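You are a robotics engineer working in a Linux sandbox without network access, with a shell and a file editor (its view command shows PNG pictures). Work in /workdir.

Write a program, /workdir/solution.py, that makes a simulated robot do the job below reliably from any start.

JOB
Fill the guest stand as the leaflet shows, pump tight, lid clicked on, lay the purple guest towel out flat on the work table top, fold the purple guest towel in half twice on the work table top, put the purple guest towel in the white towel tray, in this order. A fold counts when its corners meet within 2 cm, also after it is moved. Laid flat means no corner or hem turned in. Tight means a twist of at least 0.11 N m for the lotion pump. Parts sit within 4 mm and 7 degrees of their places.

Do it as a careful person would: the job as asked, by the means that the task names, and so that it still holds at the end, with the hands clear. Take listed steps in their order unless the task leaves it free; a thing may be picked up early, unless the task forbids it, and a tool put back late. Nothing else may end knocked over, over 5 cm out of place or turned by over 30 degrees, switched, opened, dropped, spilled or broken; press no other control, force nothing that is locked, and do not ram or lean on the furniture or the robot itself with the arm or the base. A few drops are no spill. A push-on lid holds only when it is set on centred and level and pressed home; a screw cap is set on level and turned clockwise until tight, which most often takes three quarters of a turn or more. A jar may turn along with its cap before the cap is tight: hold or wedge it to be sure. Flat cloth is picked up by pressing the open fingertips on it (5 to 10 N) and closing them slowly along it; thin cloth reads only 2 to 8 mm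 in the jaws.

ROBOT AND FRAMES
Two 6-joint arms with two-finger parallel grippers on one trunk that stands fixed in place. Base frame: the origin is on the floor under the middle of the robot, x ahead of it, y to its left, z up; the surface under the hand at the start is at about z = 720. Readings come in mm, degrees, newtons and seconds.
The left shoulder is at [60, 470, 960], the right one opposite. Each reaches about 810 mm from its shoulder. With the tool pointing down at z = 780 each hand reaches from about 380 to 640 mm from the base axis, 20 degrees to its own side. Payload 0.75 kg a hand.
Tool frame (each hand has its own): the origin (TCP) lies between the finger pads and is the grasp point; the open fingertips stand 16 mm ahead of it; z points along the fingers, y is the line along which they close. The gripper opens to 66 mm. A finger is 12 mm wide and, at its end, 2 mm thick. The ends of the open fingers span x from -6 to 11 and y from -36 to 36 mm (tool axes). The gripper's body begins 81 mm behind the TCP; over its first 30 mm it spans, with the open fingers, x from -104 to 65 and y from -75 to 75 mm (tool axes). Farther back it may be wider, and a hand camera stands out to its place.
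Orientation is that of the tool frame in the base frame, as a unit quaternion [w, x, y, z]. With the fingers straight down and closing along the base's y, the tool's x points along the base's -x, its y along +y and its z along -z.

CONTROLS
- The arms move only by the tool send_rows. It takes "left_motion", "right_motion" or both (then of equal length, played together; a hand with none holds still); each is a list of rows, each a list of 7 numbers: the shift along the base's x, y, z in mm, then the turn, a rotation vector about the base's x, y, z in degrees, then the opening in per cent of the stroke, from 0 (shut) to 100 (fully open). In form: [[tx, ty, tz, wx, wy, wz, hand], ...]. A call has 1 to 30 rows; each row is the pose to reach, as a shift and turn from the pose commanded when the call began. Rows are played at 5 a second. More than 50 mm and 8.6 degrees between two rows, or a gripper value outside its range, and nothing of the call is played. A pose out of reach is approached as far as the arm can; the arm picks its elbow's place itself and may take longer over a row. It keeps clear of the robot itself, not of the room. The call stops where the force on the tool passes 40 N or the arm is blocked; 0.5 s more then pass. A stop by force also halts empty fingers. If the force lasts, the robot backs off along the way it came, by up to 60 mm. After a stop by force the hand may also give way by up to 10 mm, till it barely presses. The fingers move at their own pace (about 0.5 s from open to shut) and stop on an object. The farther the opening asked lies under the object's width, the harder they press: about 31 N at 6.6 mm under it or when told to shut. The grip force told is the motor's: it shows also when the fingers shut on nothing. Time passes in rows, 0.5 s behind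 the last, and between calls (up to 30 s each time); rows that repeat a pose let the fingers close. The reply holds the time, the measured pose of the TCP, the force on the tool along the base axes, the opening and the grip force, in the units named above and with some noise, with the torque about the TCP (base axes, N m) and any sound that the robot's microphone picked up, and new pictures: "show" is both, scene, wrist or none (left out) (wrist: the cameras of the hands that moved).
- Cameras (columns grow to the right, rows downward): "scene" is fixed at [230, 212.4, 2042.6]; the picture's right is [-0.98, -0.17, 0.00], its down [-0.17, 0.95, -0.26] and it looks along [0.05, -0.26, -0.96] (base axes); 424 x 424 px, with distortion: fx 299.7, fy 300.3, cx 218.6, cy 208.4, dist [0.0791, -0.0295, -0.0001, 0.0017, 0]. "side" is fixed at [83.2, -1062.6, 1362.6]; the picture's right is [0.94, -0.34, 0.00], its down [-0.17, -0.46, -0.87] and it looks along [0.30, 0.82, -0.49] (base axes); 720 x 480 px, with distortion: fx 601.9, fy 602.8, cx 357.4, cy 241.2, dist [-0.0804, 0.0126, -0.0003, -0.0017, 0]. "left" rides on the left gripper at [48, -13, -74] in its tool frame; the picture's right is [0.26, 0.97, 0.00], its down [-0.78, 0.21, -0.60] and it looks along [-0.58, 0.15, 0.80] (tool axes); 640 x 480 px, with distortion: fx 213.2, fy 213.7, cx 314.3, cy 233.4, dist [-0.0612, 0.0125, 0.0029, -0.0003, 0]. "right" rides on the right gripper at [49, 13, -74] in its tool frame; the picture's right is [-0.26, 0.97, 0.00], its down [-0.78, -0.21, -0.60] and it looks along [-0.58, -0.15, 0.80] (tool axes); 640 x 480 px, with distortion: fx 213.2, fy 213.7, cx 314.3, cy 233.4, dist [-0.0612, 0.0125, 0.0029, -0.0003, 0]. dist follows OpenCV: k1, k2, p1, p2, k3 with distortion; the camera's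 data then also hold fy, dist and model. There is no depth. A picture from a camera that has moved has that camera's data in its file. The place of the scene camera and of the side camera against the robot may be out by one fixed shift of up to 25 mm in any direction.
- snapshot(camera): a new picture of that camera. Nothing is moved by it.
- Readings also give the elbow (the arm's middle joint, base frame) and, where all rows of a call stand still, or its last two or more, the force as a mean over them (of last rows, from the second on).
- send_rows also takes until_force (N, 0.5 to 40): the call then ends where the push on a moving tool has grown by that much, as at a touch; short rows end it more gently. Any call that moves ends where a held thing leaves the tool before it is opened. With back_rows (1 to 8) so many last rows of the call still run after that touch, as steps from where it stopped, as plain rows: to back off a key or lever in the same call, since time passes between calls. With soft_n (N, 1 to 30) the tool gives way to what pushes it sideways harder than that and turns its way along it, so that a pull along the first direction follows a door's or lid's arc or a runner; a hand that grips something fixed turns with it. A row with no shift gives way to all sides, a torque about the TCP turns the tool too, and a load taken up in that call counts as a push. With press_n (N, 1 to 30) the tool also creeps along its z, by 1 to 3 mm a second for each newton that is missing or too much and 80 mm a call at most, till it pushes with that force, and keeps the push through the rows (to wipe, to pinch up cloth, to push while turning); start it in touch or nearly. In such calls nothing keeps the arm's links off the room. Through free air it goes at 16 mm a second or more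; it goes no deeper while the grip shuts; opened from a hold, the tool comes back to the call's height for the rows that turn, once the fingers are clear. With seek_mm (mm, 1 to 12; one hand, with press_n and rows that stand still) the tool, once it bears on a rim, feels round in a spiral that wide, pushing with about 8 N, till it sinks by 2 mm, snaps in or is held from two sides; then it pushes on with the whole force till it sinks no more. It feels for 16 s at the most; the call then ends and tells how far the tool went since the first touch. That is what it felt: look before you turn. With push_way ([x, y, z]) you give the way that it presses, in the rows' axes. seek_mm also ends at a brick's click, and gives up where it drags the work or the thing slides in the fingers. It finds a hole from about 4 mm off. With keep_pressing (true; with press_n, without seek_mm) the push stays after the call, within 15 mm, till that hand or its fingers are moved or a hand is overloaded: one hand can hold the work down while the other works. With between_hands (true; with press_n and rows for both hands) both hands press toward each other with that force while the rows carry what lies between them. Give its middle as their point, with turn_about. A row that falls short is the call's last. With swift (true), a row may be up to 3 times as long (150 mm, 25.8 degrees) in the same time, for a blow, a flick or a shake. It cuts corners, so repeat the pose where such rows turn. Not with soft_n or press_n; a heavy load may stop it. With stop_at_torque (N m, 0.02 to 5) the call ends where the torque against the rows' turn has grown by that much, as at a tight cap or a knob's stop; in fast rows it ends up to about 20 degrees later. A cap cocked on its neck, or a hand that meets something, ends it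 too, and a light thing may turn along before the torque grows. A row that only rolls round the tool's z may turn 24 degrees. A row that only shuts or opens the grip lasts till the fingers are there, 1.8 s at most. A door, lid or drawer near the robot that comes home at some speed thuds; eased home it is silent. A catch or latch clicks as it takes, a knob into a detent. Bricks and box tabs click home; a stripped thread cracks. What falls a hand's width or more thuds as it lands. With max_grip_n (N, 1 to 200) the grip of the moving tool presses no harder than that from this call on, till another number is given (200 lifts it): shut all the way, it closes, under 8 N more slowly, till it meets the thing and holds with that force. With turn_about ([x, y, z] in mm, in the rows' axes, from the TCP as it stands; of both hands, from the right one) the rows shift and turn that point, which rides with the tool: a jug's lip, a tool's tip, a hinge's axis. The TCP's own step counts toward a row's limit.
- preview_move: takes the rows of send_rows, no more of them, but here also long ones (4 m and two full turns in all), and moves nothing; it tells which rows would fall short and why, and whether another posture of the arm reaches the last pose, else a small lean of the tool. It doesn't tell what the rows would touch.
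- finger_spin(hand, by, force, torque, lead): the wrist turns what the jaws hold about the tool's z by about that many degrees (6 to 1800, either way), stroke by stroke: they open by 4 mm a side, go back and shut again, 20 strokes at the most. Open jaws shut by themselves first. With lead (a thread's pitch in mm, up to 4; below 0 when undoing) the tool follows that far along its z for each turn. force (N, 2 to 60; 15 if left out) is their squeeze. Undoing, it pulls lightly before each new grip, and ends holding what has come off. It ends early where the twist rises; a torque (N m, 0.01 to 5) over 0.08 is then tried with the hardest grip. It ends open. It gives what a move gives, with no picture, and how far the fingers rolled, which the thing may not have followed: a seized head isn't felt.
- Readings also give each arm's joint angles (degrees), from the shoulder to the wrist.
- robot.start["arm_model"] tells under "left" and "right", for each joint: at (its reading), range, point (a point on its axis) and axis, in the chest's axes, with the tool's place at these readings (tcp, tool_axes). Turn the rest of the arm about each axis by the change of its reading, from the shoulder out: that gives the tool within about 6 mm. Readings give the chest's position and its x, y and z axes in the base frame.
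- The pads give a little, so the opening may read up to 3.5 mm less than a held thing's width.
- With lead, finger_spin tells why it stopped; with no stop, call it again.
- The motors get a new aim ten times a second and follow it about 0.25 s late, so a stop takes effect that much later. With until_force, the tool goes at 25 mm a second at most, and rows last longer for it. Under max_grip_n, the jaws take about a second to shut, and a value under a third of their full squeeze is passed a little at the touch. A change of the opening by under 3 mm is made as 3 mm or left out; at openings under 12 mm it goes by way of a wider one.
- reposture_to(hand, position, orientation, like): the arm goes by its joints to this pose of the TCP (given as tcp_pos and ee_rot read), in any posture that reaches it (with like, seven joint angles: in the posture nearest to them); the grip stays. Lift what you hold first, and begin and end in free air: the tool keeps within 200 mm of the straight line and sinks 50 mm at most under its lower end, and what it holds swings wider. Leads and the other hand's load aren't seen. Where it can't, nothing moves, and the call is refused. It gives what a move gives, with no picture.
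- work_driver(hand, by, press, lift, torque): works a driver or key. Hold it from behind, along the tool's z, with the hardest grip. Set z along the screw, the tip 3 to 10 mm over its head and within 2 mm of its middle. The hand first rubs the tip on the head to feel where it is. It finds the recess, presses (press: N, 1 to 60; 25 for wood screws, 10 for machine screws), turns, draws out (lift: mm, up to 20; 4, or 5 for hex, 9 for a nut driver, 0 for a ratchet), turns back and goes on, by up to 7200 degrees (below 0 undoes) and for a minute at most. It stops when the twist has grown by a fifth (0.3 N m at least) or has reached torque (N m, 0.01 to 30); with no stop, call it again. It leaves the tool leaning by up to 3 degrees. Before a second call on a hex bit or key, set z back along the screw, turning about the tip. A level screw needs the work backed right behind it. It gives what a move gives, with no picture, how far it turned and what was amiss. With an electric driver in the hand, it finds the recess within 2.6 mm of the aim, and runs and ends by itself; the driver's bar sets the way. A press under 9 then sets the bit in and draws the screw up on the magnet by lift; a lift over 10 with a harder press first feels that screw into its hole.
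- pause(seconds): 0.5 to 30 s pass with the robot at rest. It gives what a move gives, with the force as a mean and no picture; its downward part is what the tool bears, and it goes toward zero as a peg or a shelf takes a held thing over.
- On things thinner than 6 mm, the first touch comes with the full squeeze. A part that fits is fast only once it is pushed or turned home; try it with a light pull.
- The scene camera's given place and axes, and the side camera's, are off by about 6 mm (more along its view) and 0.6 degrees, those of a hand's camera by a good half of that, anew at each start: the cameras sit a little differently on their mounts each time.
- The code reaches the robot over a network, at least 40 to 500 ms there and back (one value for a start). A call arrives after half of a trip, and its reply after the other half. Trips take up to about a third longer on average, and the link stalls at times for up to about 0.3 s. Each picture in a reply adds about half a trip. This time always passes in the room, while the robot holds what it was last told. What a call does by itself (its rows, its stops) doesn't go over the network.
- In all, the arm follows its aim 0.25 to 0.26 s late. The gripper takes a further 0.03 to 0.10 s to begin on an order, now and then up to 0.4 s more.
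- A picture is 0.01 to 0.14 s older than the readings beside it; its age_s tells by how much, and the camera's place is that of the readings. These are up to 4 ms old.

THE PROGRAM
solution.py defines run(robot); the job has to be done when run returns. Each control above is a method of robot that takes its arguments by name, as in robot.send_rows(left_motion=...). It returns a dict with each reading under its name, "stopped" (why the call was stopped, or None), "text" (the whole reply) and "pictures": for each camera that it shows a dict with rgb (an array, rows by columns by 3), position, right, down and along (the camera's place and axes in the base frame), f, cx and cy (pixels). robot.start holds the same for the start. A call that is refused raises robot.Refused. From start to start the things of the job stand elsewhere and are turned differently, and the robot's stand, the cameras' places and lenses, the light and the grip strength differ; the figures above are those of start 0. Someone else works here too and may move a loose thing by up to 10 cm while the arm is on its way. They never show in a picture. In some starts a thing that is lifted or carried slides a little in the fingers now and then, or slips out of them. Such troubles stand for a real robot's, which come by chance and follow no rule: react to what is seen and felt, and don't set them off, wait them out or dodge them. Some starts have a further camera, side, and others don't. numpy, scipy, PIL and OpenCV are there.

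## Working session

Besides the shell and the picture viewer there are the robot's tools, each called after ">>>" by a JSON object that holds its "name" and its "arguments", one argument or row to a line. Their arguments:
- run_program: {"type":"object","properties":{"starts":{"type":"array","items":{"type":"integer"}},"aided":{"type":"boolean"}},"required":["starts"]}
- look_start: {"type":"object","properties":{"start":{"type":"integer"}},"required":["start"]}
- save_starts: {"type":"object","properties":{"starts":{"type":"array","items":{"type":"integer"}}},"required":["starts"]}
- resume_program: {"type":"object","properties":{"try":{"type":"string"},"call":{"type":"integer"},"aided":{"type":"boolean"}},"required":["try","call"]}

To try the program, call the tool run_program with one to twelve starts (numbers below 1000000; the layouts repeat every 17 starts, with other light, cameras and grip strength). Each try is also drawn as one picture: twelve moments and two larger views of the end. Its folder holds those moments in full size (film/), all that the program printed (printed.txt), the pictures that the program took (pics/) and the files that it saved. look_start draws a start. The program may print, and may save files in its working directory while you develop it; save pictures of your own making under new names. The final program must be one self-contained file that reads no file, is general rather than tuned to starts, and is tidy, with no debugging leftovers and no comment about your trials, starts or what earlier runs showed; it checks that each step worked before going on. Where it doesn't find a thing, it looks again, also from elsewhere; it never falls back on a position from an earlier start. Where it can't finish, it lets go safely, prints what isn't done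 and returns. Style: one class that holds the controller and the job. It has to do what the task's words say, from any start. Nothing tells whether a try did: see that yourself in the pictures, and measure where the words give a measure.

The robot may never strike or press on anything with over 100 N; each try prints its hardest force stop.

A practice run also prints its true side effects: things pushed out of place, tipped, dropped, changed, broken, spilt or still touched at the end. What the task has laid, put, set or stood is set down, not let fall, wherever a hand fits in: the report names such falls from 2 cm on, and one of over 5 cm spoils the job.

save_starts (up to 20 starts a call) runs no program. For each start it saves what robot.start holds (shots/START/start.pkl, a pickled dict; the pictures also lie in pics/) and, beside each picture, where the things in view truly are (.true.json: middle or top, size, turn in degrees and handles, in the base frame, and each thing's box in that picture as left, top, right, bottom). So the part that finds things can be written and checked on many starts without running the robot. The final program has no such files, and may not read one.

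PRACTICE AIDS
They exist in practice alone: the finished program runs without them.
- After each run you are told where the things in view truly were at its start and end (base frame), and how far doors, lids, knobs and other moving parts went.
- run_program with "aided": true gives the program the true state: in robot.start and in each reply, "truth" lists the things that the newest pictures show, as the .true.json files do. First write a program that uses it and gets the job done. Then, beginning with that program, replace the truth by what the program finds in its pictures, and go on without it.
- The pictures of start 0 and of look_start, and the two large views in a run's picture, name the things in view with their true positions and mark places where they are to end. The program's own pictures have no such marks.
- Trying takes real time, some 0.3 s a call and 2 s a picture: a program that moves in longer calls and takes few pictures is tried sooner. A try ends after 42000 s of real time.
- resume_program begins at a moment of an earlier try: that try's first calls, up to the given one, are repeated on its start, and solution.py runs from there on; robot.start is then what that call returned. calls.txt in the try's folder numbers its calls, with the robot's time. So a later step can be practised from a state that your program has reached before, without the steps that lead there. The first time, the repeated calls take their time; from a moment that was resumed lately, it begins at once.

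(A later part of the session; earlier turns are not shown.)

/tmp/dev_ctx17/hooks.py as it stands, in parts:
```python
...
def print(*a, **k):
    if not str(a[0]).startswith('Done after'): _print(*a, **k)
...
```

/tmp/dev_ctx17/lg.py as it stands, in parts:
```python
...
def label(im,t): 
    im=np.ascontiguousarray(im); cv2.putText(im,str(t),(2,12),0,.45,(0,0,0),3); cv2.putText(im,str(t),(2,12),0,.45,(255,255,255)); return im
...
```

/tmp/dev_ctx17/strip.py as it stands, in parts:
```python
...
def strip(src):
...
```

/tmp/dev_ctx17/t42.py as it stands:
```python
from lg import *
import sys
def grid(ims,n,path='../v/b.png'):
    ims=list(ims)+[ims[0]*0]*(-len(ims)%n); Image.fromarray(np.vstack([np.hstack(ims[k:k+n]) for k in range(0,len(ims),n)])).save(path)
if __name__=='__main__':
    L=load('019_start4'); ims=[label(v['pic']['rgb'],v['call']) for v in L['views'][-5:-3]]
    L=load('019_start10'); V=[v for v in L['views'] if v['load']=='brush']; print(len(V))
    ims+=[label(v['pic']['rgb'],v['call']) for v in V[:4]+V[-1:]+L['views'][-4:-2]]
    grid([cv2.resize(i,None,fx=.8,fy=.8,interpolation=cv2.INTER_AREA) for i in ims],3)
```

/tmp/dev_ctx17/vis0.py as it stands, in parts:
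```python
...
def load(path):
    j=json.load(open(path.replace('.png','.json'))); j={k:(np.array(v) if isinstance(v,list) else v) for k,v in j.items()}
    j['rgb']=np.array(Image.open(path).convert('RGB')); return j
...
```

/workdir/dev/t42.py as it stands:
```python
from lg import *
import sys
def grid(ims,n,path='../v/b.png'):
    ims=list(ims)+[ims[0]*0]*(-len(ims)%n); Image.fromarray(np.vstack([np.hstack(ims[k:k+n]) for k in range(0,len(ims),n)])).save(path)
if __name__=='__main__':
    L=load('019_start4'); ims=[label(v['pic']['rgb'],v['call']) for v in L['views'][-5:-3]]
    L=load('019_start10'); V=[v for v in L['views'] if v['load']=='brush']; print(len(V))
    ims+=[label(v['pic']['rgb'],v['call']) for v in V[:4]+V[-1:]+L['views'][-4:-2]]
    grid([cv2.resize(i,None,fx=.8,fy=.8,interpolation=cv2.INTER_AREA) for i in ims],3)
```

>>> {"name": "run_program", "arguments": {
  "starts": [0,1,2,3,4,6,7,10,12,13,15,16],
  "aided": true
}}

```text
start 0: the program ran to its end; ended at 788 s after 327 calls; force stops 0; side effects: none; picture: runs/063_start0/film.png
truly, at the start (base frame, mm): guest stand middle [510.0, -390.0, 745.0], turned -90.0 degrees; round soap dish middle [369.0, -325.0, 739.0], turned -94.0 degrees; round rose soap middle [304.0, -321.0, 736.0], turned -94.0 degrees; tooth mug middle [365.0, -398.0, 763.0], turned -94.0 degrees; guest toothbrush middle [263.0, -408.0, 736.0], turned -4.0 degrees; lotion flask middle [301.0, -378.0, 763.0], turned -94.0 degrees; cotton wool pot middle [302.0, -439.0, 745.0], turned -94.0 degrees; lotion pump middle [351.0, -479.0, 759.0], turned -94.0 degrees; wooden pot lid middle [478.0, -442.0, 756.0], turned -90.0 degrees; purple guest towel middle [426.0, -70.0, 739.0], its own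 corners [[344.0, 19.0, 724.0], [419.0, -93.0, 723.0], [344.0, -180.0, 723.0], [556.0, -42.0, 723.0]], 30% lying open; work table top top [600.0, -38.0, 720.0], turned -90.0 degrees; guest towel tray top [456.0, 278.0, 725.0], turned -85.0 degrees; toiletries tray middle [317.0, -397.0, 745.0], turned -94.0 degrees; white towel tray middle [456.0, 278.0, 735.0], turned -85.0 degrees
truly, at the end (base frame, mm): guest stand middle [510.0, -390.0, 745.0], turned -89.0 degrees; round soap dish middle [476.0, -349.0, 744.0], turned -94.0 degrees; round rose soap middle [475.0, -349.0, 760.0], turned -104.0 degrees; tooth mug middle [538.0, -394.0, 768.0], turned -94.0 degrees; guest toothbrush middle [545.0, -467.0, 807.0], turned -89.0 degrees; lotion flask middle [539.0, -319.0, 768.0], turned -43.0 degrees; cotton wool pot middle [479.0, -443.0, 750.0], turned -65.0 degrees; lotion pump middle [534.0, -319.0, 796.0], turned -93.0 degrees; wooden pot lid middle [479.0, -443.0, 774.0], turned 41.0 degrees; purple guest towel middle [426.0, -71.0, 738.0], its own corners [[344.0, 18.0, 724.0], [417.0, -94.0, 723.0], [345.0, -185.0, 723.0], [556.0, -42.0, 723.0]], 31% lying open; work table top top [600.0, -38.0, 720.0], turned -90.0 degrees; guest towel tray top [456.0, 278.0, 725.0], turned -85.0 degrees; toiletries tray middle [317.0, -397.0, 745.0], turned -94.0 degrees; white towel tray middle [456.0, 278.0, 735.0], turned -85.0 degrees; guest stand leaflet middle [872.0, -249.0, 853.0], turned -94.0 degrees; damp guest towel middle [452.0, -822.0, 775.0], its own corners [[543.0, -791.0, 763.0], [444.0, -736.0, 763.0], [294.0, -914.0, 763.0], [549.0, -928.0, 764.0]], 49% lying open
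DROPS ['flask', 'dish']
the right arm was stopped: the held thing left the tool
there is no room for the hand
the right arm was stopped: the held thing left the tool
STAND DONE

start 1: the program ran to its end; ended at 1049 s after 395 calls; force stops 0; side effects: none; picture: runs/063_start1/film.png
truly, at the start (base frame, mm): guest stand middle [510.0, -390.0, 745.0], turned -90.0 degrees; round soap dish middle [375.0, -315.0, 739.0], turned -90.0 degrees; round rose soap middle [310.0, -315.0, 736.0], turned -90.0 degrees; tooth mug middle [376.0, -388.0, 763.0], turned -90.0 degrees; guest toothbrush middle [275.0, -406.0, 736.0], turned 0.0 degrees; lotion flask middle [311.0, -372.0, 763.0], turned -90.0 degrees; cotton wool pot middle [316.0, -433.0, 745.0], turned -90.0 degrees; lotion pump middle [368.0, -470.0, 759.0], turned -90.0 degrees; wooden pot lid middle [478.0, -442.0, 756.0], turned -90.0 degrees; purple guest towel middle [426.0, -70.0, 739.0], its own corners [[344.0, 19.0, 724.0], [419.0, -93.0, 723.0], [344.0, -180.0, 723.0], [556.0, -42.0, 723.0]], 30% lying open; work table top top [600.0, -38.0, 720.0], turned -90.0 degrees; guest towel tray top [403.0, 280.0, 725.0], turned -89.0 degrees; toiletries tray middle [328.0, -390.0, 745.0], turned -90.0 degrees; white towel tray middle [403.0, 280.0, 735.0], turned -89.0 degrees
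truly, at the end (base frame, mm): guest stand middle [510.0, -390.0, 745.0], turned -90.0 degrees; round soap dish middle [477.0, -349.0, 744.0], turned -105.0 degrees; round rose soap middle [477.0, -348.0, 760.0], turned -100.0 degrees; tooth mug middle [538.0, -392.0, 768.0], turned -90.0 degrees; guest toothbrush middle [545.0, -467.0, 807.0], turned -90.0 degrees; lotion flask middle [541.0, -320.0, 768.0], turned -66.0 degrees; cotton wool pot middle [479.0, -441.0, 750.0], turned -62.0 degrees; lotion pump middle [535.0, -320.0, 795.0], turned -90.0 degrees; wooden pot lid middle [479.0, -441.0, 774.0], turned 50.0 degrees; purple guest towel middle [426.0, -70.0, 739.0], its own corners [[344.0, 19.0, 724.0], [419.0, -93.0, 723.0], [344.0, -180.0, 723.0], [556.0, -42.0, 723.0]], 30% lying open; work table top top [600.0, -38.0, 720.0], turned -90.0 degrees; guest towel tray top [403.0, 280.0, 725.0], turned -89.0 degrees; toiletries tray middle [328.0, -391.0, 745.0], turned -90.0 degrees; white towel tray middle [403.0, 280.0, 735.0], turned -89.0 degrees; guest stand leaflet middle [858.0, -203.0, 853.0], turned -85.0 degrees; damp guest towel middle [452.0, -822.0, 775.0], its own corners [[543.0, -791.0, 763.0], [444.0, -736.0, 763.0], [294.0, -914.0, 763.0], [549.0, -928.0, 764.0]], 49% lying open
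DROPS ['flask', 'dish']
the right arm was stopped: the held thing left the tool
there is no room for the hand
the right arm was stopped: the held thing left the tool
STAND DONE

start 2: the program ran to its end; ended at 1176 s after 362 calls; force stops 0; side effects: none; picture: runs/063_start2/film.png
truly, at the start (base frame, mm): guest stand middle [510.0, -440.0, 745.0], turned -90.0 degrees; round soap dish middle [373.0, -388.0, 739.0], turned -94.0 degrees; round rose soap middle [308.0, -383.0, 736.0], turned -94.0 degrees; tooth mug middle [369.0, -460.0, 763.0], turned -94.0 degrees; guest toothbrush middle [267.0, -470.0, 736.0], turned -4.0 degrees; lotion flask middle [305.0, -440.0, 763.0], turned -94.0 degrees; cotton wool pot middle [306.0, -501.0, 745.0], turned -94.0 degrees; lotion pump middle [354.0, -542.0, 759.0], turned -94.0 degrees; wooden pot lid middle [478.0, -492.0, 756.0], turned -90.0 degrees; purple guest towel middle [426.0, -120.0, 739.0], its own corners [[344.0, -31.0, 724.0], [419.0, -143.0, 723.0], [344.0, -230.0, 723.0], [556.0, -92.0, 723.0]], 30% lying open; work table top top [600.0, -88.0, 720.0], turned -90.0 degrees; guest towel tray top [414.0, 245.0, 725.0], turned -58.0 degrees; toiletries tray middle [321.0, -459.0, 745.0], turned -94.0 degrees; white towel tray middle [414.0, 245.0, 735.0], turned -58.0 degrees
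truly, at the end (base frame, mm): guest stand middle [511.0, -440.0, 745.0], turned -90.0 degrees; round soap dish middle [374.0, -387.0, 739.0], turned -96.0 degrees; round rose soap middle [308.0, -383.0, 736.0], turned -94.0 degrees; tooth mug middle [540.0, -442.0, 768.0], turned -94.0 degrees; guest toothbrush middle [267.0, -470.0, 736.0], turned -4.0 degrees; lotion flask middle [500.0, -278.0, 758.0], turned -98.0 degrees; cotton wool pot middle [305.0, -501.0, 745.0], turned -94.0 degrees; lotion pump middle [354.0, -542.0, 759.0], turned -94.0 degrees; wooden pot lid middle [479.0, -492.0, 756.0], turned -90.0 degrees; purple guest towel middle [426.0, -121.0, 739.0], its own corners [[344.0, -31.0, 724.0], [419.0, -143.0, 723.0], [344.0, -231.0, 723.0], [556.0, -92.0, 723.0]], 31% lying open; work table top top [600.0, -88.0, 720.0], turned -90.0 degrees; guest towel tray top [414.0, 245.0, 725.0], turned -58.0 degrees; white towel tray middle [414.0, 245.0, 735.0], turned -58.0 degrees; toiletries tray middle [321.0, -459.0, 745.0], turned -94.0 degrees
DROPS ['flask', 'dish']
the right arm was stopped: the held thing left the tool
the flask could not be stood up
the flask was not found
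the flask could not be stood up
the flask was not found
the flask could not be stood up
Given up: a step went wrong again and again. Not done: stand the flask in its well, set the pump on the flask, screw the pump tight, turn the nozzle to the front, take the lid off the stand, stand the toothbrush in its socket, turn the bristles, stand the pot in its well, stand the dish in its well, click the lid on, lay the soap in its dish, find the towel tray, lay the towel out, fold it twice and put it in its tray.

start 3: the program ran to its end; ended at 1357 s after 492 calls; force stops 0; side effects: none; picture: runs/063_start3/film.png
truly, at the start (base frame, mm): guest stand middle [510.0, -340.0, 745.0], turned -90.0 degrees; round soap dish middle [367.0, -277.0, 739.0], turned -89.0 degrees; round rose soap middle [302.0, -278.0, 736.0], turned -89.0 degrees; tooth mug middle [369.0, -350.0, 763.0], turned -89.0 degrees; guest toothbrush middle [268.0, -369.0, 736.0], turned 1.0 degrees; lotion flask middle [304.0, -335.0, 763.0], turned -89.0 degrees; cotton wool pot middle [310.0, -396.0, 745.0], turned -89.0 degrees; lotion pump middle [362.0, -432.0, 759.0], turned -89.0 degrees; wooden pot lid middle [478.0, -392.0, 756.0], turned -90.0 degrees; purple guest towel middle [426.0, -20.0, 739.0], its own corners [[344.0, 69.0, 724.0], [419.0, -43.0, 723.0], [344.0, -130.0, 723.0], [556.0, 8.0, 723.0]], 30% lying open; work table top top [600.0, 12.0, 720.0], turned -90.0 degrees; guest towel tray top [449.0, 334.0, 725.0], turned -99.0 degrees; toiletries tray middle [321.0, -353.0, 745.0], turned -89.0 degrees; white towel tray middle [449.0, 334.0, 735.0], turned -99.0 degrees
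truly, at the end (base frame, mm): guest stand middle [510.0, -342.0, 745.0], turned -90.0 degrees; round soap dish middle [475.0, -301.0, 744.0], turned -88.0 degrees; round rose soap middle [475.0, -301.0, 760.0], turned -95.0 degrees; tooth mug middle [539.0, -344.0, 768.0], turned -88.0 degrees; guest toothbrush middle [547.0, -418.0, 807.0], turned -89.0 degrees; lotion flask middle [541.0, -271.0, 768.0], turned 155.0 degrees; cotton wool pot middle [479.0, -393.0, 750.0], turned -49.0 degrees; lotion pump middle [536.0, -271.0, 795.0], turned -89.0 degrees; wooden pot lid middle [479.0, -393.0, 774.0], turned 49.0 degrees; purple guest towel middle [426.0, -21.0, 738.0], its own corners [[343.0, 68.0, 724.0], [420.0, -41.0, 723.0], [344.0, -141.0, 723.0], [556.0, 8.0, 723.0]], 31% lying open; work table top top [600.0, 12.0, 720.0], turned -90.0 degrees; guest towel tray top [449.0, 334.0, 725.0], turned -99.0 degrees; toiletries tray middle [321.0, -353.0, 745.0], turned -89.0 degrees; white towel tray middle [449.0, 334.0, 735.0], turned -99.0 degrees; guest stand leaflet middle [865.0, -203.0, 853.0], turned -96.0 degrees; damp guest towel middle [452.0, -772.0, 775.0], its own corners [[543.0, -741.0, 763.0], [444.0, -686.0, 763.0], [294.0, -864.0, 763.0], [549.0, -878.0, 764.0]], 49% lying open
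DROPS ['flask', 'dish']
the right arm was stopped: the held thing left the tool
the flask could not be stood up
the flask was not found
the flask could not be stood up
the right arm was stopped: the held thing left the tool
STAND DONE

start 4: the program ran to its end; ended at 438 s after 146 calls; force stops 0; side effects: none; picture: runs/063_start4/film.png
truly, at the start (base frame, mm): guest stand middle [460.0, -390.0, 745.0], turned -90.0 degrees; round soap dish middle [309.0, -333.0, 739.0], turned -85.0 degrees; round rose soap middle [244.0, -338.0, 736.0], turned -85.0 degrees; tooth mug middle [316.0, -406.0, 763.0], turned -85.0 degrees; guest toothbrush middle [217.0, -432.0, 736.0], turned 5.0 degrees; lotion flask middle [250.0, -395.0, 763.0], turned -85.0 degrees; cotton wool pot middle [260.0, -455.0, 745.0], turned -85.0 degrees; lotion pump middle [314.0, -488.0, 759.0], turned -85.0 degrees; wooden pot lid middle [428.0, -442.0, 756.0], turned -90.0 degrees; purple guest towel middle [376.0, -70.0, 739.0], its own corners [[294.0, 19.0, 724.0], [369.0, -93.0, 723.0], [294.0, -180.0, 723.0], [506.0, -42.0, 723.0]], 30% lying open; work table top top [550.0, -38.0, 720.0], turned -90.0 degrees; guest towel tray top [352.0, 260.0, 725.0], turned -85.0 degrees; toiletries tray middle [268.0, -412.0, 745.0], turned -85.0 degrees; white towel tray middle [352.0, 260.0, 735.0], turned -85.0 degrees
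truly, at the end (base frame, mm): guest stand middle [460.0, -390.0, 745.0], turned -90.0 degrees; round soap dish middle [310.0, -336.0, 739.0], turned -85.0 degrees; round rose soap middle [245.0, -341.0, 736.0], turned -85.0 degrees; tooth mug middle [489.0, -392.0, 768.0], turned -85.0 degrees; guest toothbrush middle [219.0, -434.0, 736.0], turned 5.0 degrees; lotion flask middle [489.0, -320.0, 768.0], turned -70.0 degrees; cotton wool pot middle [256.0, -464.0, 745.0], turned -86.0 degrees; lotion pump middle [506.0, -145.0, 735.0], turned 0.0 degrees; wooden pot lid middle [428.0, -442.0, 756.0], turned -90.0 degrees; purple guest towel middle [376.0, -70.0, 739.0], its own corners [[294.0, 19.0, 724.0], [369.0, -93.0, 723.0], [294.0, -180.0, 723.0], [506.0, -42.0, 723.0]], 30% lying open; work table top top [550.0, -38.0, 720.0], turned -90.0 degrees; guest towel tray top [352.0, 260.0, 725.0], turned -85.0 degrees; white towel tray middle [352.0, 260.0, 735.0], turned -85.0 degrees; toiletries tray middle [271.0, -415.0, 745.0], turned -85.0 degrees
DROPS ['flask', 'dish']
the right arm was stopped: the held thing left the tool
there is no room for the hand
there is no room for the hand
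the pump was not found
the right arm was stopped: out of reach
there is no room for the hand
there is no room for the hand
there is no room for the hand
Given up: a step went wrong again and again. Not done: set the pump on the flask, screw the pump tight, turn the nozzle to the front, take the lid off the stand, stand the toothbrush in its socket, turn the bristles, stand the pot in its well, stand the dish in its well, click the lid on, lay the soap in its dish, find the towel tray, lay the towel out, fold it twice and put it in its tray.

start 6: the program ran to its end; ended at 669 s after 280 calls; force stops 0; side effects: none; picture: runs/063_start6/film.png
truly, at the start (base frame, mm): guest stand middle [560.0, -390.0, 745.0], turned -90.0 degrees; round soap dish middle [416.0, -316.0, 739.0], turned -89.0 degrees; round rose soap middle [351.0, -317.0, 736.0], turned -89.0 degrees; tooth mug middle [419.0, -389.0, 763.0], turned -89.0 degrees; guest toothbrush middle [318.0, -409.0, 736.0], turned 1.0 degrees; lotion flask middle [354.0, -374.0, 763.0], turned -89.0 degrees; cotton wool pot middle [360.0, -435.0, 745.0], turned -89.0 degrees; lotion pump middle [412.0, -471.0, 759.0], turned -89.0 degrees; wooden pot lid middle [528.0, -442.0, 756.0], turned -90.0 degrees; purple guest towel middle [476.0, -70.0, 739.0], its own corners [[394.0, 19.0, 724.0], [469.0, -93.0, 723.0], [394.0, -180.0, 723.0], [606.0, -42.0, 723.0]], 30% lying open; work table top top [650.0, -38.0, 720.0], turned -90.0 degrees; guest towel tray top [455.0, 297.0, 725.0], turned -102.0 degrees; toiletries tray middle [371.0, -392.0, 745.0], turned -89.0 degrees; white towel tray middle [455.0, 297.0, 735.0], turned -102.0 degrees
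truly, at the end (base frame, mm): guest stand middle [559.0, -390.0, 745.0], turned -90.0 degrees; round soap dish middle [525.0, -348.0, 744.0], turned -89.0 degrees; round rose soap middle [525.0, -348.0, 760.0], turned -99.0 degrees; tooth mug middle [589.0, -393.0, 768.0], turned -89.0 degrees; guest toothbrush middle [595.0, -467.0, 807.0], turned -90.0 degrees; lotion flask middle [589.0, -321.0, 768.0], turned -129.0 degrees; cotton wool pot middle [528.0, -443.0, 750.0], turned 134.0 degrees; lotion pump middle [583.0, -320.0, 795.0], turned -90.0 degrees; wooden pot lid middle [528.0, -443.0, 774.0], turned 49.0 degrees; purple guest towel middle [476.0, -70.0, 739.0], its own corners [[394.0, 19.0, 724.0], [469.0, -93.0, 723.0], [394.0, -180.0, 723.0], [606.0, -42.0, 723.0]], 30% lying open; work table top top [650.0, -38.0, 720.0], turned -90.0 degrees; guest towel tray top [455.0, 297.0, 725.0], turned -102.0 degrees; white towel tray middle [455.0, 297.0, 735.0], turned -102.0 degrees; toiletries tray middle [371.0, -392.0, 745.0], turned -89.0 degrees; guest stand leaflet middle [928.0, -230.0, 853.0], turned -92.0 degrees; wet flannel middle [797.0, -780.0, 775.0], its own corners [[923.0, -762.0, 763.0], [836.0, -758.0, 763.0], [650.0, -811.0, 763.0], [843.0, -874.0, 763.0]], 49% lying open
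DROPS ['flask', 'dish']
the right arm was stopped: the held thing left the tool
there is no room for the hand
the right arm was stopped: the held thing left the tool
STAND DONE

start 7: the program ran to its end; ended at 1060 s after 303 calls; force stops 0; side effects: none; picture: runs/063_start7/film.png
truly, at the start (base frame, mm): guest stand middle [560.0, -390.0, 745.0], turned -90.0 degrees; round soap dish middle [412.0, -334.0, 739.0], turned -89.0 degrees; round rose soap middle [347.0, -336.0, 736.0], turned -89.0 degrees; tooth mug middle [415.0, -407.0, 763.0], turned -89.0 degrees; guest toothbrush middle [314.0, -427.0, 736.0], turned 1.0 degrees; lotion flask middle [349.0, -393.0, 763.0], turned -89.0 degrees; cotton wool pot middle [356.0, -454.0, 745.0], turned -89.0 degrees; lotion pump middle [408.0, -489.0, 759.0], turned -89.0 degrees; wooden pot lid middle [528.0, -442.0, 756.0], turned -90.0 degrees; purple guest towel middle [476.0, -70.0, 739.0], its own corners [[394.0, 19.0, 724.0], [469.0, -93.0, 723.0], [394.0, -180.0, 723.0], [606.0, -42.0, 723.0]], 30% lying open; work table top top [650.0, -38.0, 720.0], turned -90.0 degrees; guest towel tray top [488.0, 303.0, 725.0], turned -114.0 degrees; toiletries tray middle [367.0, -410.0, 745.0], turned -89.0 degrees; white towel tray middle [488.0, 303.0, 735.0], turned -114.0 degrees
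truly, at the end (base frame, mm): guest stand middle [561.0, -400.0, 745.0], turned -90.0 degrees; round soap dish middle [420.0, -333.0, 739.0], turned -88.0 degrees; round rose soap middle [346.0, -338.0, 736.0], turned -89.0 degrees; tooth mug middle [588.0, -402.0, 768.0], turned -88.0 degrees; guest toothbrush middle [312.0, -428.0, 736.0], turned 0.0 degrees; lotion flask middle [553.0, -242.0, 741.0], turned -141.0 degrees; cotton wool pot middle [351.0, -455.0, 745.0], turned -90.0 degrees; lotion pump middle [405.0, -493.0, 759.0], turned -81.0 degrees; wooden pot lid middle [530.0, -451.0, 756.0], turned -90.0 degrees; purple guest towel middle [475.0, -71.0, 738.0], its own corners [[394.0, 19.0, 724.0], [468.0, -92.0, 723.0], [393.0, -189.0, 723.0], [606.0, -42.0, 723.0]], 31% lying open; work table top top [650.0, -38.0, 720.0], turned -90.0 degrees; guest towel tray top [488.0, 303.0, 725.0], turned -114.0 degrees; toiletries tray middle [365.0, -412.0, 745.0], turned -90.0 degrees; white towel tray middle [488.0, 303.0, 735.0], turned -114.0 degrees
DROPS ['flask', 'dish']
the right arm was stopped: the held thing left the tool
the flask was not found
the flask was not found
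the flask could not be stood up
the flask was not found
the flask could not be stood up
Given up: a step went wrong again and again. Not done: stand the flask in its well, set the pump on the flask, screw the pump tight, turn the nozzle to the front, take the lid off the stand, stand the toothbrush in its socket, turn the bristles, stand the pot in its well, stand the dish in its well, click the lid on, lay the soap in its dish, find the towel tray, lay the towel out, fold it twice and put it in its tray.

start 10: the program ran to its end; ended at 1022 s after 414 calls; force stops 0; side effects: none; picture: runs/063_start10/film.png
truly, at the start (base frame, mm): guest stand middle [589.0, -392.0, 745.0], turned -87.0 degrees; round soap dish middle [425.0, -315.0, 739.0], turned -90.0 degrees; round rose soap middle [360.0, -315.0, 736.0], turned -90.0 degrees; tooth mug middle [426.0, -388.0, 763.0], turned -90.0 degrees; guest toothbrush middle [325.0, -406.0, 736.0], turned 0.0 degrees; lotion flask middle [361.0, -372.0, 763.0], turned -90.0 degrees; cotton wool pot middle [366.0, -433.0, 745.0], turned -90.0 degrees; lotion pump middle [418.0, -470.0, 759.0], turned -90.0 degrees; wooden pot lid middle [559.0, -445.0, 756.0], turned -87.0 degrees; purple guest towel middle [476.0, -70.0, 739.0], its own corners [[394.0, 19.0, 724.0], [469.0, -93.0, 723.0], [394.0, -180.0, 723.0], [606.0, -42.0, 723.0]], 30% lying open; work table top top [650.0, -38.0, 720.0], turned -90.0 degrees; guest towel tray top [466.0, 252.0, 725.0], turned -73.0 degrees; toiletries tray middle [378.0, -390.0, 745.0], turned -90.0 degrees; white towel tray middle [466.0, 252.0, 735.0], turned -73.0 degrees
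truly, at the end (base frame, mm): guest stand middle [589.0, -392.0, 745.0], turned -87.0 degrees; round soap dish middle [554.0, -352.0, 744.0], turned -37.0 degrees; round rose soap middle [554.0, -351.0, 760.0], turned -100.0 degrees; tooth mug middle [618.0, -393.0, 768.0], turned -95.0 degrees; guest toothbrush middle [628.0, -467.0, 807.0], turned -87.0 degrees; lotion flask middle [616.0, -321.0, 768.0], turned -72.0 degrees; cotton wool pot middle [560.0, -445.0, 750.0], turned -50.0 degrees; lotion pump middle [610.0, -322.0, 795.0], turned -84.0 degrees; wooden pot lid middle [560.0, -445.0, 774.0], turned 41.0 degrees; purple guest towel middle [477.0, -71.0, 738.0], its own corners [[394.0, 19.0, 724.0], [469.0, -93.0, 723.0], [394.0, -182.0, 723.0], [606.0, -42.0, 723.0]], 31% lying open; work table top top [650.0, -38.0, 720.0], turned -90.0 degrees; guest towel tray top [466.0, 252.0, 725.0], turned -73.0 degrees; toiletries tray middle [378.0, -390.0, 745.0], turned -90.0 degrees; white towel tray middle [466.0, 252.0, 735.0], turned -73.0 degrees; guest stand leaflet middle [929.0, -254.0, 853.0], turned -91.0 degrees; wet flannel middle [797.0, -780.0, 775.0], its own corners [[923.0, -762.0, 763.0], [836.0, -758.0, 763.0], [650.0, -811.0, 763.0], [843.0, -874.0, 763.0]], 49% lying open
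DROPS ['flask', 'dish']
the right arm was stopped: the held thing left the tool
the flask could not be stood up
the toothbrush could not be turned
the right arm was stopped: the held thing left the tool
STAND DONE

start 12: the program ran to its end; ended at 964 s after 375 calls; force stops 0; side effects: none; picture: runs/063_start12/film.png
truly, at the start (base frame, mm): guest stand middle [531.0, -392.0, 745.0], turned -93.0 degrees; round soap dish middle [375.0, -315.0, 739.0], turned -90.0 degrees; round rose soap middle [310.0, -315.0, 736.0], turned -90.0 degrees; tooth mug middle [376.0, -388.0, 763.0], turned -90.0 degrees; guest toothbrush middle [275.0, -405.0, 736.0], turned 0.0 degrees; lotion flask middle [311.0, -372.0, 763.0], turned -90.0 degrees; cotton wool pot middle [316.0, -433.0, 745.0], turned -90.0 degrees; lotion pump middle [368.0, -470.0, 759.0], turned -90.0 degrees; wooden pot lid middle [496.0, -442.0, 756.0], turned -93.0 degrees; purple guest towel middle [426.0, -70.0, 739.0], its own corners [[344.0, 19.0, 724.0], [419.0, -93.0, 723.0], [344.0, -180.0, 723.0], [556.0, -41.0, 723.0]], 30% lying open; work table top top [600.0, -38.0, 720.0], turned -90.0 degrees; guest towel tray top [400.0, 290.0, 725.0], turned -101.0 degrees; toiletries tray middle [328.0, -390.0, 745.0], turned -90.0 degrees; white towel tray middle [400.0, 290.0, 735.0], turned -101.0 degrees; damp guest towel middle [453.0, -822.0, 775.0], its own corners [[544.0, -791.0, 763.0], [444.0, -736.0, 763.0], [295.0, -914.0, 763.0], [549.0, -928.0, 764.0]], 49% lying open; muddy handkerchief middle [98.0, -782.0, 761.0], its own corners [[217.0, -702.0, 761.0], [24.0, -662.0, 761.0], [-17.0, -857.0, 761.0], [176.0, -896.0, 761.0]], 100% lying open
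truly, at the end (base frame, mm): guest stand middle [530.0, -392.0, 745.0], turned -92.0 degrees; round soap dish middle [497.0, -348.0, 744.0], turned 143.0 degrees; round rose soap middle [496.0, -349.0, 760.0], turned -100.0 degrees; tooth mug middle [558.0, -396.0, 768.0], turned -90.0 degrees; guest toothbrush middle [562.0, -470.0, 807.0], turned -92.0 degrees; lotion flask middle [563.0, -323.0, 768.0], turned 34.0 degrees; cotton wool pot middle [497.0, -442.0, 750.0], turned 136.0 degrees; lotion pump middle [558.0, -323.0, 796.0], turned -95.0 degrees; wooden pot lid middle [497.0, -442.0, 774.0], turned 25.0 degrees; purple guest towel middle [428.0, -89.0, 737.0], its own corners [[343.0, 18.0, 724.0], [418.0, -95.0, 723.0], [355.0, -229.0, 723.0], [561.0, -44.0, 730.0]], 38% lying open; work table top top [600.0, -38.0, 720.0], turned -90.0 degrees; guest towel tray top [400.0, 290.0, 725.0], turned -101.0 degrees; white towel tray middle [400.0, 290.0, 735.0], turned -101.0 degrees; toiletries tray middle [328.0, -390.0, 745.0], turned -90.0 degrees; guest stand leaflet middle [878.0, -195.0, 853.0], turned -92.0 degrees; wet flannel middle [747.0, -780.0, 775.0], its own corners [[874.0, -762.0, 763.0], [786.0, -757.0, 763.0], [601.0, -811.0, 763.0], [793.0, -873.0, 763.0]], 49% lying open
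DROPS ['flask', 'dish']
the right arm was stopped: the held thing left the tool
the right arm was stopped: the held thing left the tool
STAND DONE

start 13: the program ran to its end; ended at 1172 s after 414 calls; force stops 0; side effects: none; picture: runs/063_start13/film.png
truly, at the start (base frame, mm): guest stand middle [460.0, -490.0, 745.0], turned -90.0 degrees; round soap dish middle [325.0, -415.0, 739.0], turned -90.0 degrees; round rose soap middle [260.0, -415.0, 736.0], turned -90.0 degrees; tooth mug middle [326.0, -488.0, 763.0], turned -90.0 degrees; guest toothbrush middle [225.0, -506.0, 736.0], turned 0.0 degrees; lotion flask middle [261.0, -472.0, 763.0], turned -90.0 degrees; cotton wool pot middle [266.0, -533.0, 745.0], turned -90.0 degrees; lotion pump middle [318.0, -570.0, 759.0], turned -90.0 degrees; wooden pot lid middle [428.0, -542.0, 756.0], turned -90.0 degrees; purple guest towel middle [376.0, -170.0, 739.0], its own corners [[294.0, -81.0, 724.0], [369.0, -193.0, 723.0], [294.0, -280.0, 723.0], [506.0, -142.0, 723.0]], 30% lying open; work table top top [550.0, -138.0, 720.0], turned -90.0 degrees; guest towel tray top [363.0, 159.0, 725.0], turned -92.0 degrees; toiletries tray middle [278.0, -490.0, 745.0], turned -90.0 degrees; white towel tray middle [363.0, 159.0, 735.0], turned -92.0 degrees
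truly, at the end (base frame, mm): guest stand middle [460.0, -490.0, 745.0], turned -90.0 degrees; round soap dish middle [425.0, -447.0, 744.0], turned 153.0 degrees; round rose soap middle [427.0, -448.0, 760.0], turned 116.0 degrees; tooth mug middle [487.0, -492.0, 768.0], turned -91.0 degrees; guest toothbrush middle [495.0, -567.0, 807.0], turned -90.0 degrees; lotion flask middle [491.0, -419.0, 768.0], turned 7.0 degrees; cotton wool pot middle [429.0, -542.0, 750.0], turned 155.0 degrees; lotion pump middle [486.0, -419.0, 795.0], turned -90.0 degrees; wooden pot lid middle [429.0, -542.0, 774.0], turned 47.0 degrees; purple guest towel middle [376.0, -170.0, 739.0], its own corners [[294.0, -81.0, 724.0], [369.0, -193.0, 723.0], [294.0, -280.0, 723.0], [506.0, -142.0, 723.0]], 30% lying open; work table top top [550.0, -138.0, 720.0], turned -90.0 degrees; guest towel tray top [363.0, 159.0, 725.0], turned -92.0 degrees; toiletries tray middle [278.0, -490.0, 745.0], turned -90.0 degrees; guest stand leaflet middle [770.0, -351.0, 853.0], turned -99.0 degrees; white towel tray middle [363.0, 159.0, 735.0], turned -92.0 degrees; damp guest towel middle [402.0, -922.0, 775.0], its own corners [[493.0, -891.0, 763.0], [394.0, -836.0, 763.0], [244.0, -1014.0, 763.0], [499.0, -1028.0, 764.0]], 49% lying open
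DROPS ['flask', 'dish']
the right arm was stopped: the held thing left the tool
the flask could not be stood up
the right arm was stopped: the held thing left the tool
STAND DONE

start 15: the program ran to its end; ended at 448 s after 125 calls; force stops 0; side effects: none; picture: runs/063_start15/film.png
truly, at the start (base frame, mm): guest stand middle [460.0, -390.0, 745.0], turned -90.0 degrees; round soap dish middle [326.0, -322.0, 739.0], turned -91.0 degrees; round rose soap middle [261.0, -321.0, 736.0], turned -91.0 degrees; tooth mug middle [325.0, -395.0, 763.0], turned -91.0 degrees; guest toothbrush middle [224.0, -411.0, 736.0], turned -1.0 degrees; lotion flask middle [261.0, -378.0, 763.0], turned -91.0 degrees; cotton wool pot middle [264.0, -439.0, 745.0], turned -91.0 degrees; lotion pump middle [315.0, -477.0, 759.0], turned -91.0 degrees; wooden pot lid middle [428.0, -442.0, 756.0], turned -90.0 degrees; purple guest towel middle [376.0, -70.0, 739.0], its own corners [[294.0, 19.0, 724.0], [369.0, -93.0, 723.0], [294.0, -180.0, 723.0], [506.0, -42.0, 723.0]], 30% lying open; work table top top [550.0, -38.0, 720.0], turned -90.0 degrees; guest towel tray top [389.0, 272.0, 725.0], turned -73.0 degrees; toiletries tray middle [277.0, -397.0, 745.0], turned -91.0 degrees; white towel tray middle [389.0, 272.0, 735.0], turned -73.0 degrees
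truly, at the end (base frame, mm): guest stand middle [460.0, -390.0, 745.0], turned -90.0 degrees; round soap dish middle [326.0, -323.0, 739.0], turned -91.0 degrees; round rose soap middle [261.0, -321.0, 736.0], turned -91.0 degrees; tooth mug middle [489.0, -392.0, 768.0], turned -85.0 degrees; guest toothbrush middle [224.0, -411.0, 736.0], turned -1.0 degrees; lotion flask middle [447.0, -230.0, 758.0], turned 109.0 degrees; cotton wool pot middle [264.0, -439.0, 745.0], turned -91.0 degrees; lotion pump middle [315.0, -477.0, 759.0], turned -101.0 degrees; wooden pot lid middle [428.0, -442.0, 756.0], turned -90.0 degrees; purple guest towel middle [376.0, -70.0, 739.0], its own corners [[294.0, 19.0, 724.0], [369.0, -93.0, 723.0], [294.0, -180.0, 723.0], [506.0, -42.0, 723.0]], 30% lying open; work table top top [550.0, -38.0, 720.0], turned -90.0 degrees; guest towel tray top [389.0, 272.0, 725.0], turned -73.0 degrees; toiletries tray middle [277.0, -397.0, 745.0], turned -91.0 degrees; white towel tray middle [389.0, 272.0, 735.0], turned -73.0 degrees
DROPS ['flask', 'dish']
the right arm was stopped: the held thing left the tool
there is no room for the hand
the flask was not found
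there is no room for the hand
the flask was not found
there is no room for the hand
Given up: a step went wrong again and again. Not done: stand the flask in its well, set the pump on the flask, screw the pump tight, turn the nozzle to the front, take the lid off the stand, stand the toothbrush in its socket, turn the bristles, stand the pot in its well, stand the dish in its well, click the lid on, lay the soap in its dish, find the towel tray, lay the towel out, fold it twice and put it in its tray.

start 16: the program ran to its end; ended at 929 s after 291 calls; force stops 0; side effects: none; picture: runs/063_start16/film.png
truly, at the start (base frame, mm): guest stand middle [560.0, -340.0, 745.0], turned -90.0 degrees; round soap dish middle [425.0, -265.0, 739.0], turned -90.0 degrees; round rose soap middle [360.0, -265.0, 736.0], turned -90.0 degrees; tooth mug middle [426.0, -338.0, 763.0], turned -90.0 degrees; guest toothbrush middle [325.0, -356.0, 736.0], turned 0.0 degrees; lotion flask middle [361.0, -322.0, 763.0], turned -90.0 degrees; cotton wool pot middle [366.0, -383.0, 745.0], turned -90.0 degrees; lotion pump middle [418.0, -420.0, 759.0], turned -90.0 degrees; wooden pot lid middle [528.0, -392.0, 756.0], turned -90.0 degrees; purple guest towel middle [476.0, -20.0, 739.0], its own corners [[394.0, 69.0, 724.0], [469.0, -43.0, 723.0], [394.0, -130.0, 723.0], [606.0, 8.0, 723.0]], 30% lying open; work table top top [650.0, 12.0, 720.0], turned -90.0 degrees; guest towel tray top [482.0, 339.0, 725.0], turned -86.0 degrees; toiletries tray middle [378.0, -340.0, 745.0], turned -90.0 degrees; white towel tray middle [482.0, 339.0, 735.0], turned -86.0 degrees
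truly, at the end (base frame, mm): guest stand middle [560.0, -340.0, 745.0], turned -90.0 degrees; round soap dish middle [425.0, -267.0, 739.0], turned -90.0 degrees; round rose soap middle [360.0, -266.0, 736.0], turned -91.0 degrees; tooth mug middle [589.0, -344.0, 768.0], turned -88.0 degrees; guest toothbrush middle [323.0, -356.0, 736.0], turned -1.0 degrees; lotion flask middle [549.0, -176.0, 741.0], turned -105.0 degrees; cotton wool pot middle [364.0, -384.0, 745.0], turned -91.0 degrees; lotion pump middle [415.0, -422.0, 759.0], turned -101.0 degrees; wooden pot lid middle [528.0, -392.0, 756.0], turned -90.0 degrees; purple guest towel middle [476.0, -21.0, 739.0], its own corners [[394.0, 69.0, 724.0], [469.0, -43.0, 723.0], [394.0, -130.0, 723.0], [606.0, 8.0, 723.0]], 30% lying open; work table top top [650.0, 12.0, 720.0], turned -90.0 degrees; guest towel tray top [482.0, 339.0, 725.0], turned -86.0 degrees; toiletries tray middle [377.0, -341.0, 745.0], turned -91.0 degrees; white towel tray middle [482.0, 339.0, 735.0], turned -86.0 degrees
DROPS ['flask', 'dish']
the right arm was stopped: the held thing left the tool
there is no room for the hand
the flask was not found
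the flask could not be stood up
the flask was not found
the flask could not be stood up
Given up: a step went wrong again and again. Not done: stand the flask in its well, set the pump on the flask, screw the pump tight, turn the nozzle to the front, take the lid off the stand, stand the toothbrush in its socket, turn the bristles, stand the pot in its well, stand the dish in its well, click the lid on, lay the soap in its dish, find the towel tray, lay the towel out, fold it twice and put it in its tray.
```

```bash
cd /workdir/dev && cat > rs.py <<'E'
import sys,re,glob
for a in sys.argv[2:]:
    print('##',a); n=0
    for l in open('../runs/%s_start%s/log.txt'%(sys.argv[1],a.split(':')[0])):
        if re.match(r'\s*(NOTE|fallen|righting|missed|STOP)',l) and 'left the tool' not in l:
            l=re.sub(r'\s+',' ',re.sub(r'(\d\d)\.\d*',r'\1',l.strip())).replace('[ ','[').replace(' ]',']'); l=re.sub(r'(\.\d\d)\d+',r'\1',l); n+=1
            if n<=int((a+':99').split(':')[1]): print(re.sub(r'fallen \w+|TRUE \w+| yaw.*','',l)[:130])
E
python rs.py 063 2:14 7:16 15:8 16:14 4:18
```

```text
## 2:14
NOTE DROP flask 10 25
 0.84 [412 -436 746] 95  [-87 -33 -3.] tilt 97
 0.71 [413 -436 748] 95 34
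righting True 38 42 85 0.74 [0.2 -0.4 0.5] 35
 0.64 [504 -297 725] 15  [-12 169 0.] tilt 0
 0.78 [500 -277 776] 179 50
righting False 46 45 161 0.75 [0.6 -0.1 -0.6] 51
 0.65 [550 -272 737] 86  [1. 187 -1.] tilt 90
 0.72 [550 -272 739] 88 68
righting True 44 45 -20 0.7 [-0.3 -0.3 0.7] 69
 0.67 [512 -274 718] 10  [-13 165 0.] tilt 0
 0.58 [500 -282 776] 179 85
righting False 44 45 137 0.69 [-0.2 -0.1 0.1] 87
 0.62 [540 -295 736] 86  [-7. 164 -10] tilt 91
## 7:16
NOTE DROP flask 10 28
 0.85 [399 -436 746] 90  [-139 -67 -4.] tilt 90
 0.54 [429 -483 764] 135 37
 0.68 [398 -436 745] 90  [-139 -67 -4.] tilt 90
 0.54 [427 -482 764] 138 42
 0.5 [415 -54 765] 157  [-139 -67 -4.] tilt 90
 0.42 [460 -148 776] 160 47
 0.7 [531 -347 756] 157  [-139 -67 -4.] tilt 90
 0.47 [392 -435 745] 89 52
 0.59 [415 -472 774] 105  [-139 -67 -4.] tilt 90
 0.5 [416 -451 745] 74 57
NOTE the flask was not found 57 195
NOTE the flask was not found 64 223
 0.81 [393 -434 746] 90  [-139 -67 -4.] tilt 90
 0.55 [423 -486 773] 134 69
righting False 25 20 121 0.32 [-2. 2.1 0.7] 70
## 15:8
NOTE DROP flask 10 28
 0.82 [323 -449 742] 79  [-108 -65 -1.] tilt 81
 0.54 [362 -461 755] 107 37
 0.63 [364 -462 757] 149  [-108 -65 -1.] tilt 81
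 0.53 [354 -456 751] 157 42
 0.54 [319 -60 769] 157  [-108 -65 -1.] tilt 81
 0.45 [322 -92 787] 167 47
 0.92 [491 -322 749] 171  [-108 -65 -1.] tilt 81
## 16:14
NOTE DROP flask 10 24
 0.76 [423 -382 750] 85  [-110 -60 -3.] tilt 81
 0.52 [422 -384 745] 80 33
 0.67 [423 -391 771] 111  [-110 -60 -3.] tilt 81
 0.5 [471 -404 759] 119 38
 0.55 [415 -36 781] 151  [-110 -60 -3.] tilt 81
 0.51 [406 34 759] 128 43
 0.95 [588 -260 745] 167  [-110 -60 -3.] tilt 81
 0.51 [461 -388 771] 139 48
 0.96 [357 -265 746] 164  [-110 -60 -3.] tilt 81
 0.57 [314 -381 726] 94 53
NOTE there is no room for the hand 53 174
NOTE the flask was not found 60 199
 0.57 [468 -387 729] 52  [-110 -60 -3.] tilt 81
## 4:18
NOTE DROP flask 10 31
 0.85 [282 -418 745] 90  [-151 -60 -2.] tilt 90
 0.58 [282 -417 746] 90 40
righting True 22 67 -48 0.66 [0.3 0.2 -1.8] 41
STOP 43 stopped in row 4 (right hand): the force on the tool changed by as much as was asked; the commanded pose now lies on the r
missed [-7.9 18 -54 0.1 -0. 0.2] 54
 0.76 [283 -417 744] 90  [-151 -60 -2.] tilt 90
 0.6 [282 -417 746] 90 51
righting True 16 69 -48 0.77 [0. 0.1 -1.2] 52
STOP 54 stopped in row 4 (right hand): the force on the tool changed by as much as was asked; the commanded pose now lies on the r
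missed [-6.3 13 -53 -0. -0.3 0.2] 54
 0.77 [283 -417 745] 90  [-151 -60 -2.] tilt 90
 0.59 [283 -417 745] 89 62
righting True 17 69 -48 0.73 [-0.3 0.2 -0.8] 63
STOP 65 stopped in row 4 (right hand): the force on the tool changed by as much as was asked; the commanded pose now lies on the r
missed [0.4 17 -54 -0. -0.6 0.] 52
 0.7 [284 -417 739] 83  [-151 -60 -2.] tilt 90
 0.59 [282 -417 746] 90 73
```

```bash
cd /workdir/dev && cat t77.py | head -12; cat > t117.py <<'E'
from t42 import *
ims=[]
for r,a,b in (('063_start7',32,37),('063_start2',45,50),('063_start16',28,33)):
    L=load(r); ims+=[label(cv2.resize(v['pic']['rgb'],None,fx=.48,fy=.48,interpolation=cv2.INTER_AREA),v['call']) for v in [v for v in L['views'] if v['call']<=b][-5:]]
grid(ims,5)
E
python t117.py
```

```text
# wrist pictures: run:calls ... (crop around the fingers)
from t42 import *
import os
ims=[]; sc=float(os.environ.get('S',.7)); cams=os.environ.get('CAM','left,right').split(','); a,b,c,d=eval(os.environ.get('CR','20,400,90,550'))
for x in sys.argv[1:]:
    run,cs=x.split(':'); L=load(run)
    for k in map(int,cs.split(',')):
        for cam,p in L['log'][k-1]['reply']['pictures'].items():
            if cam in cams: ims.append(label(cv2.resize(p['rgb'][a:b,c:d],None,fx=sc,fy=sc,interpolation=cv2.INTER_AREA),f'{run[9:]}:{k} {cam}'))
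    del L
print(len(ims)); grid(ims,int(os.environ.get('W',4)))
```

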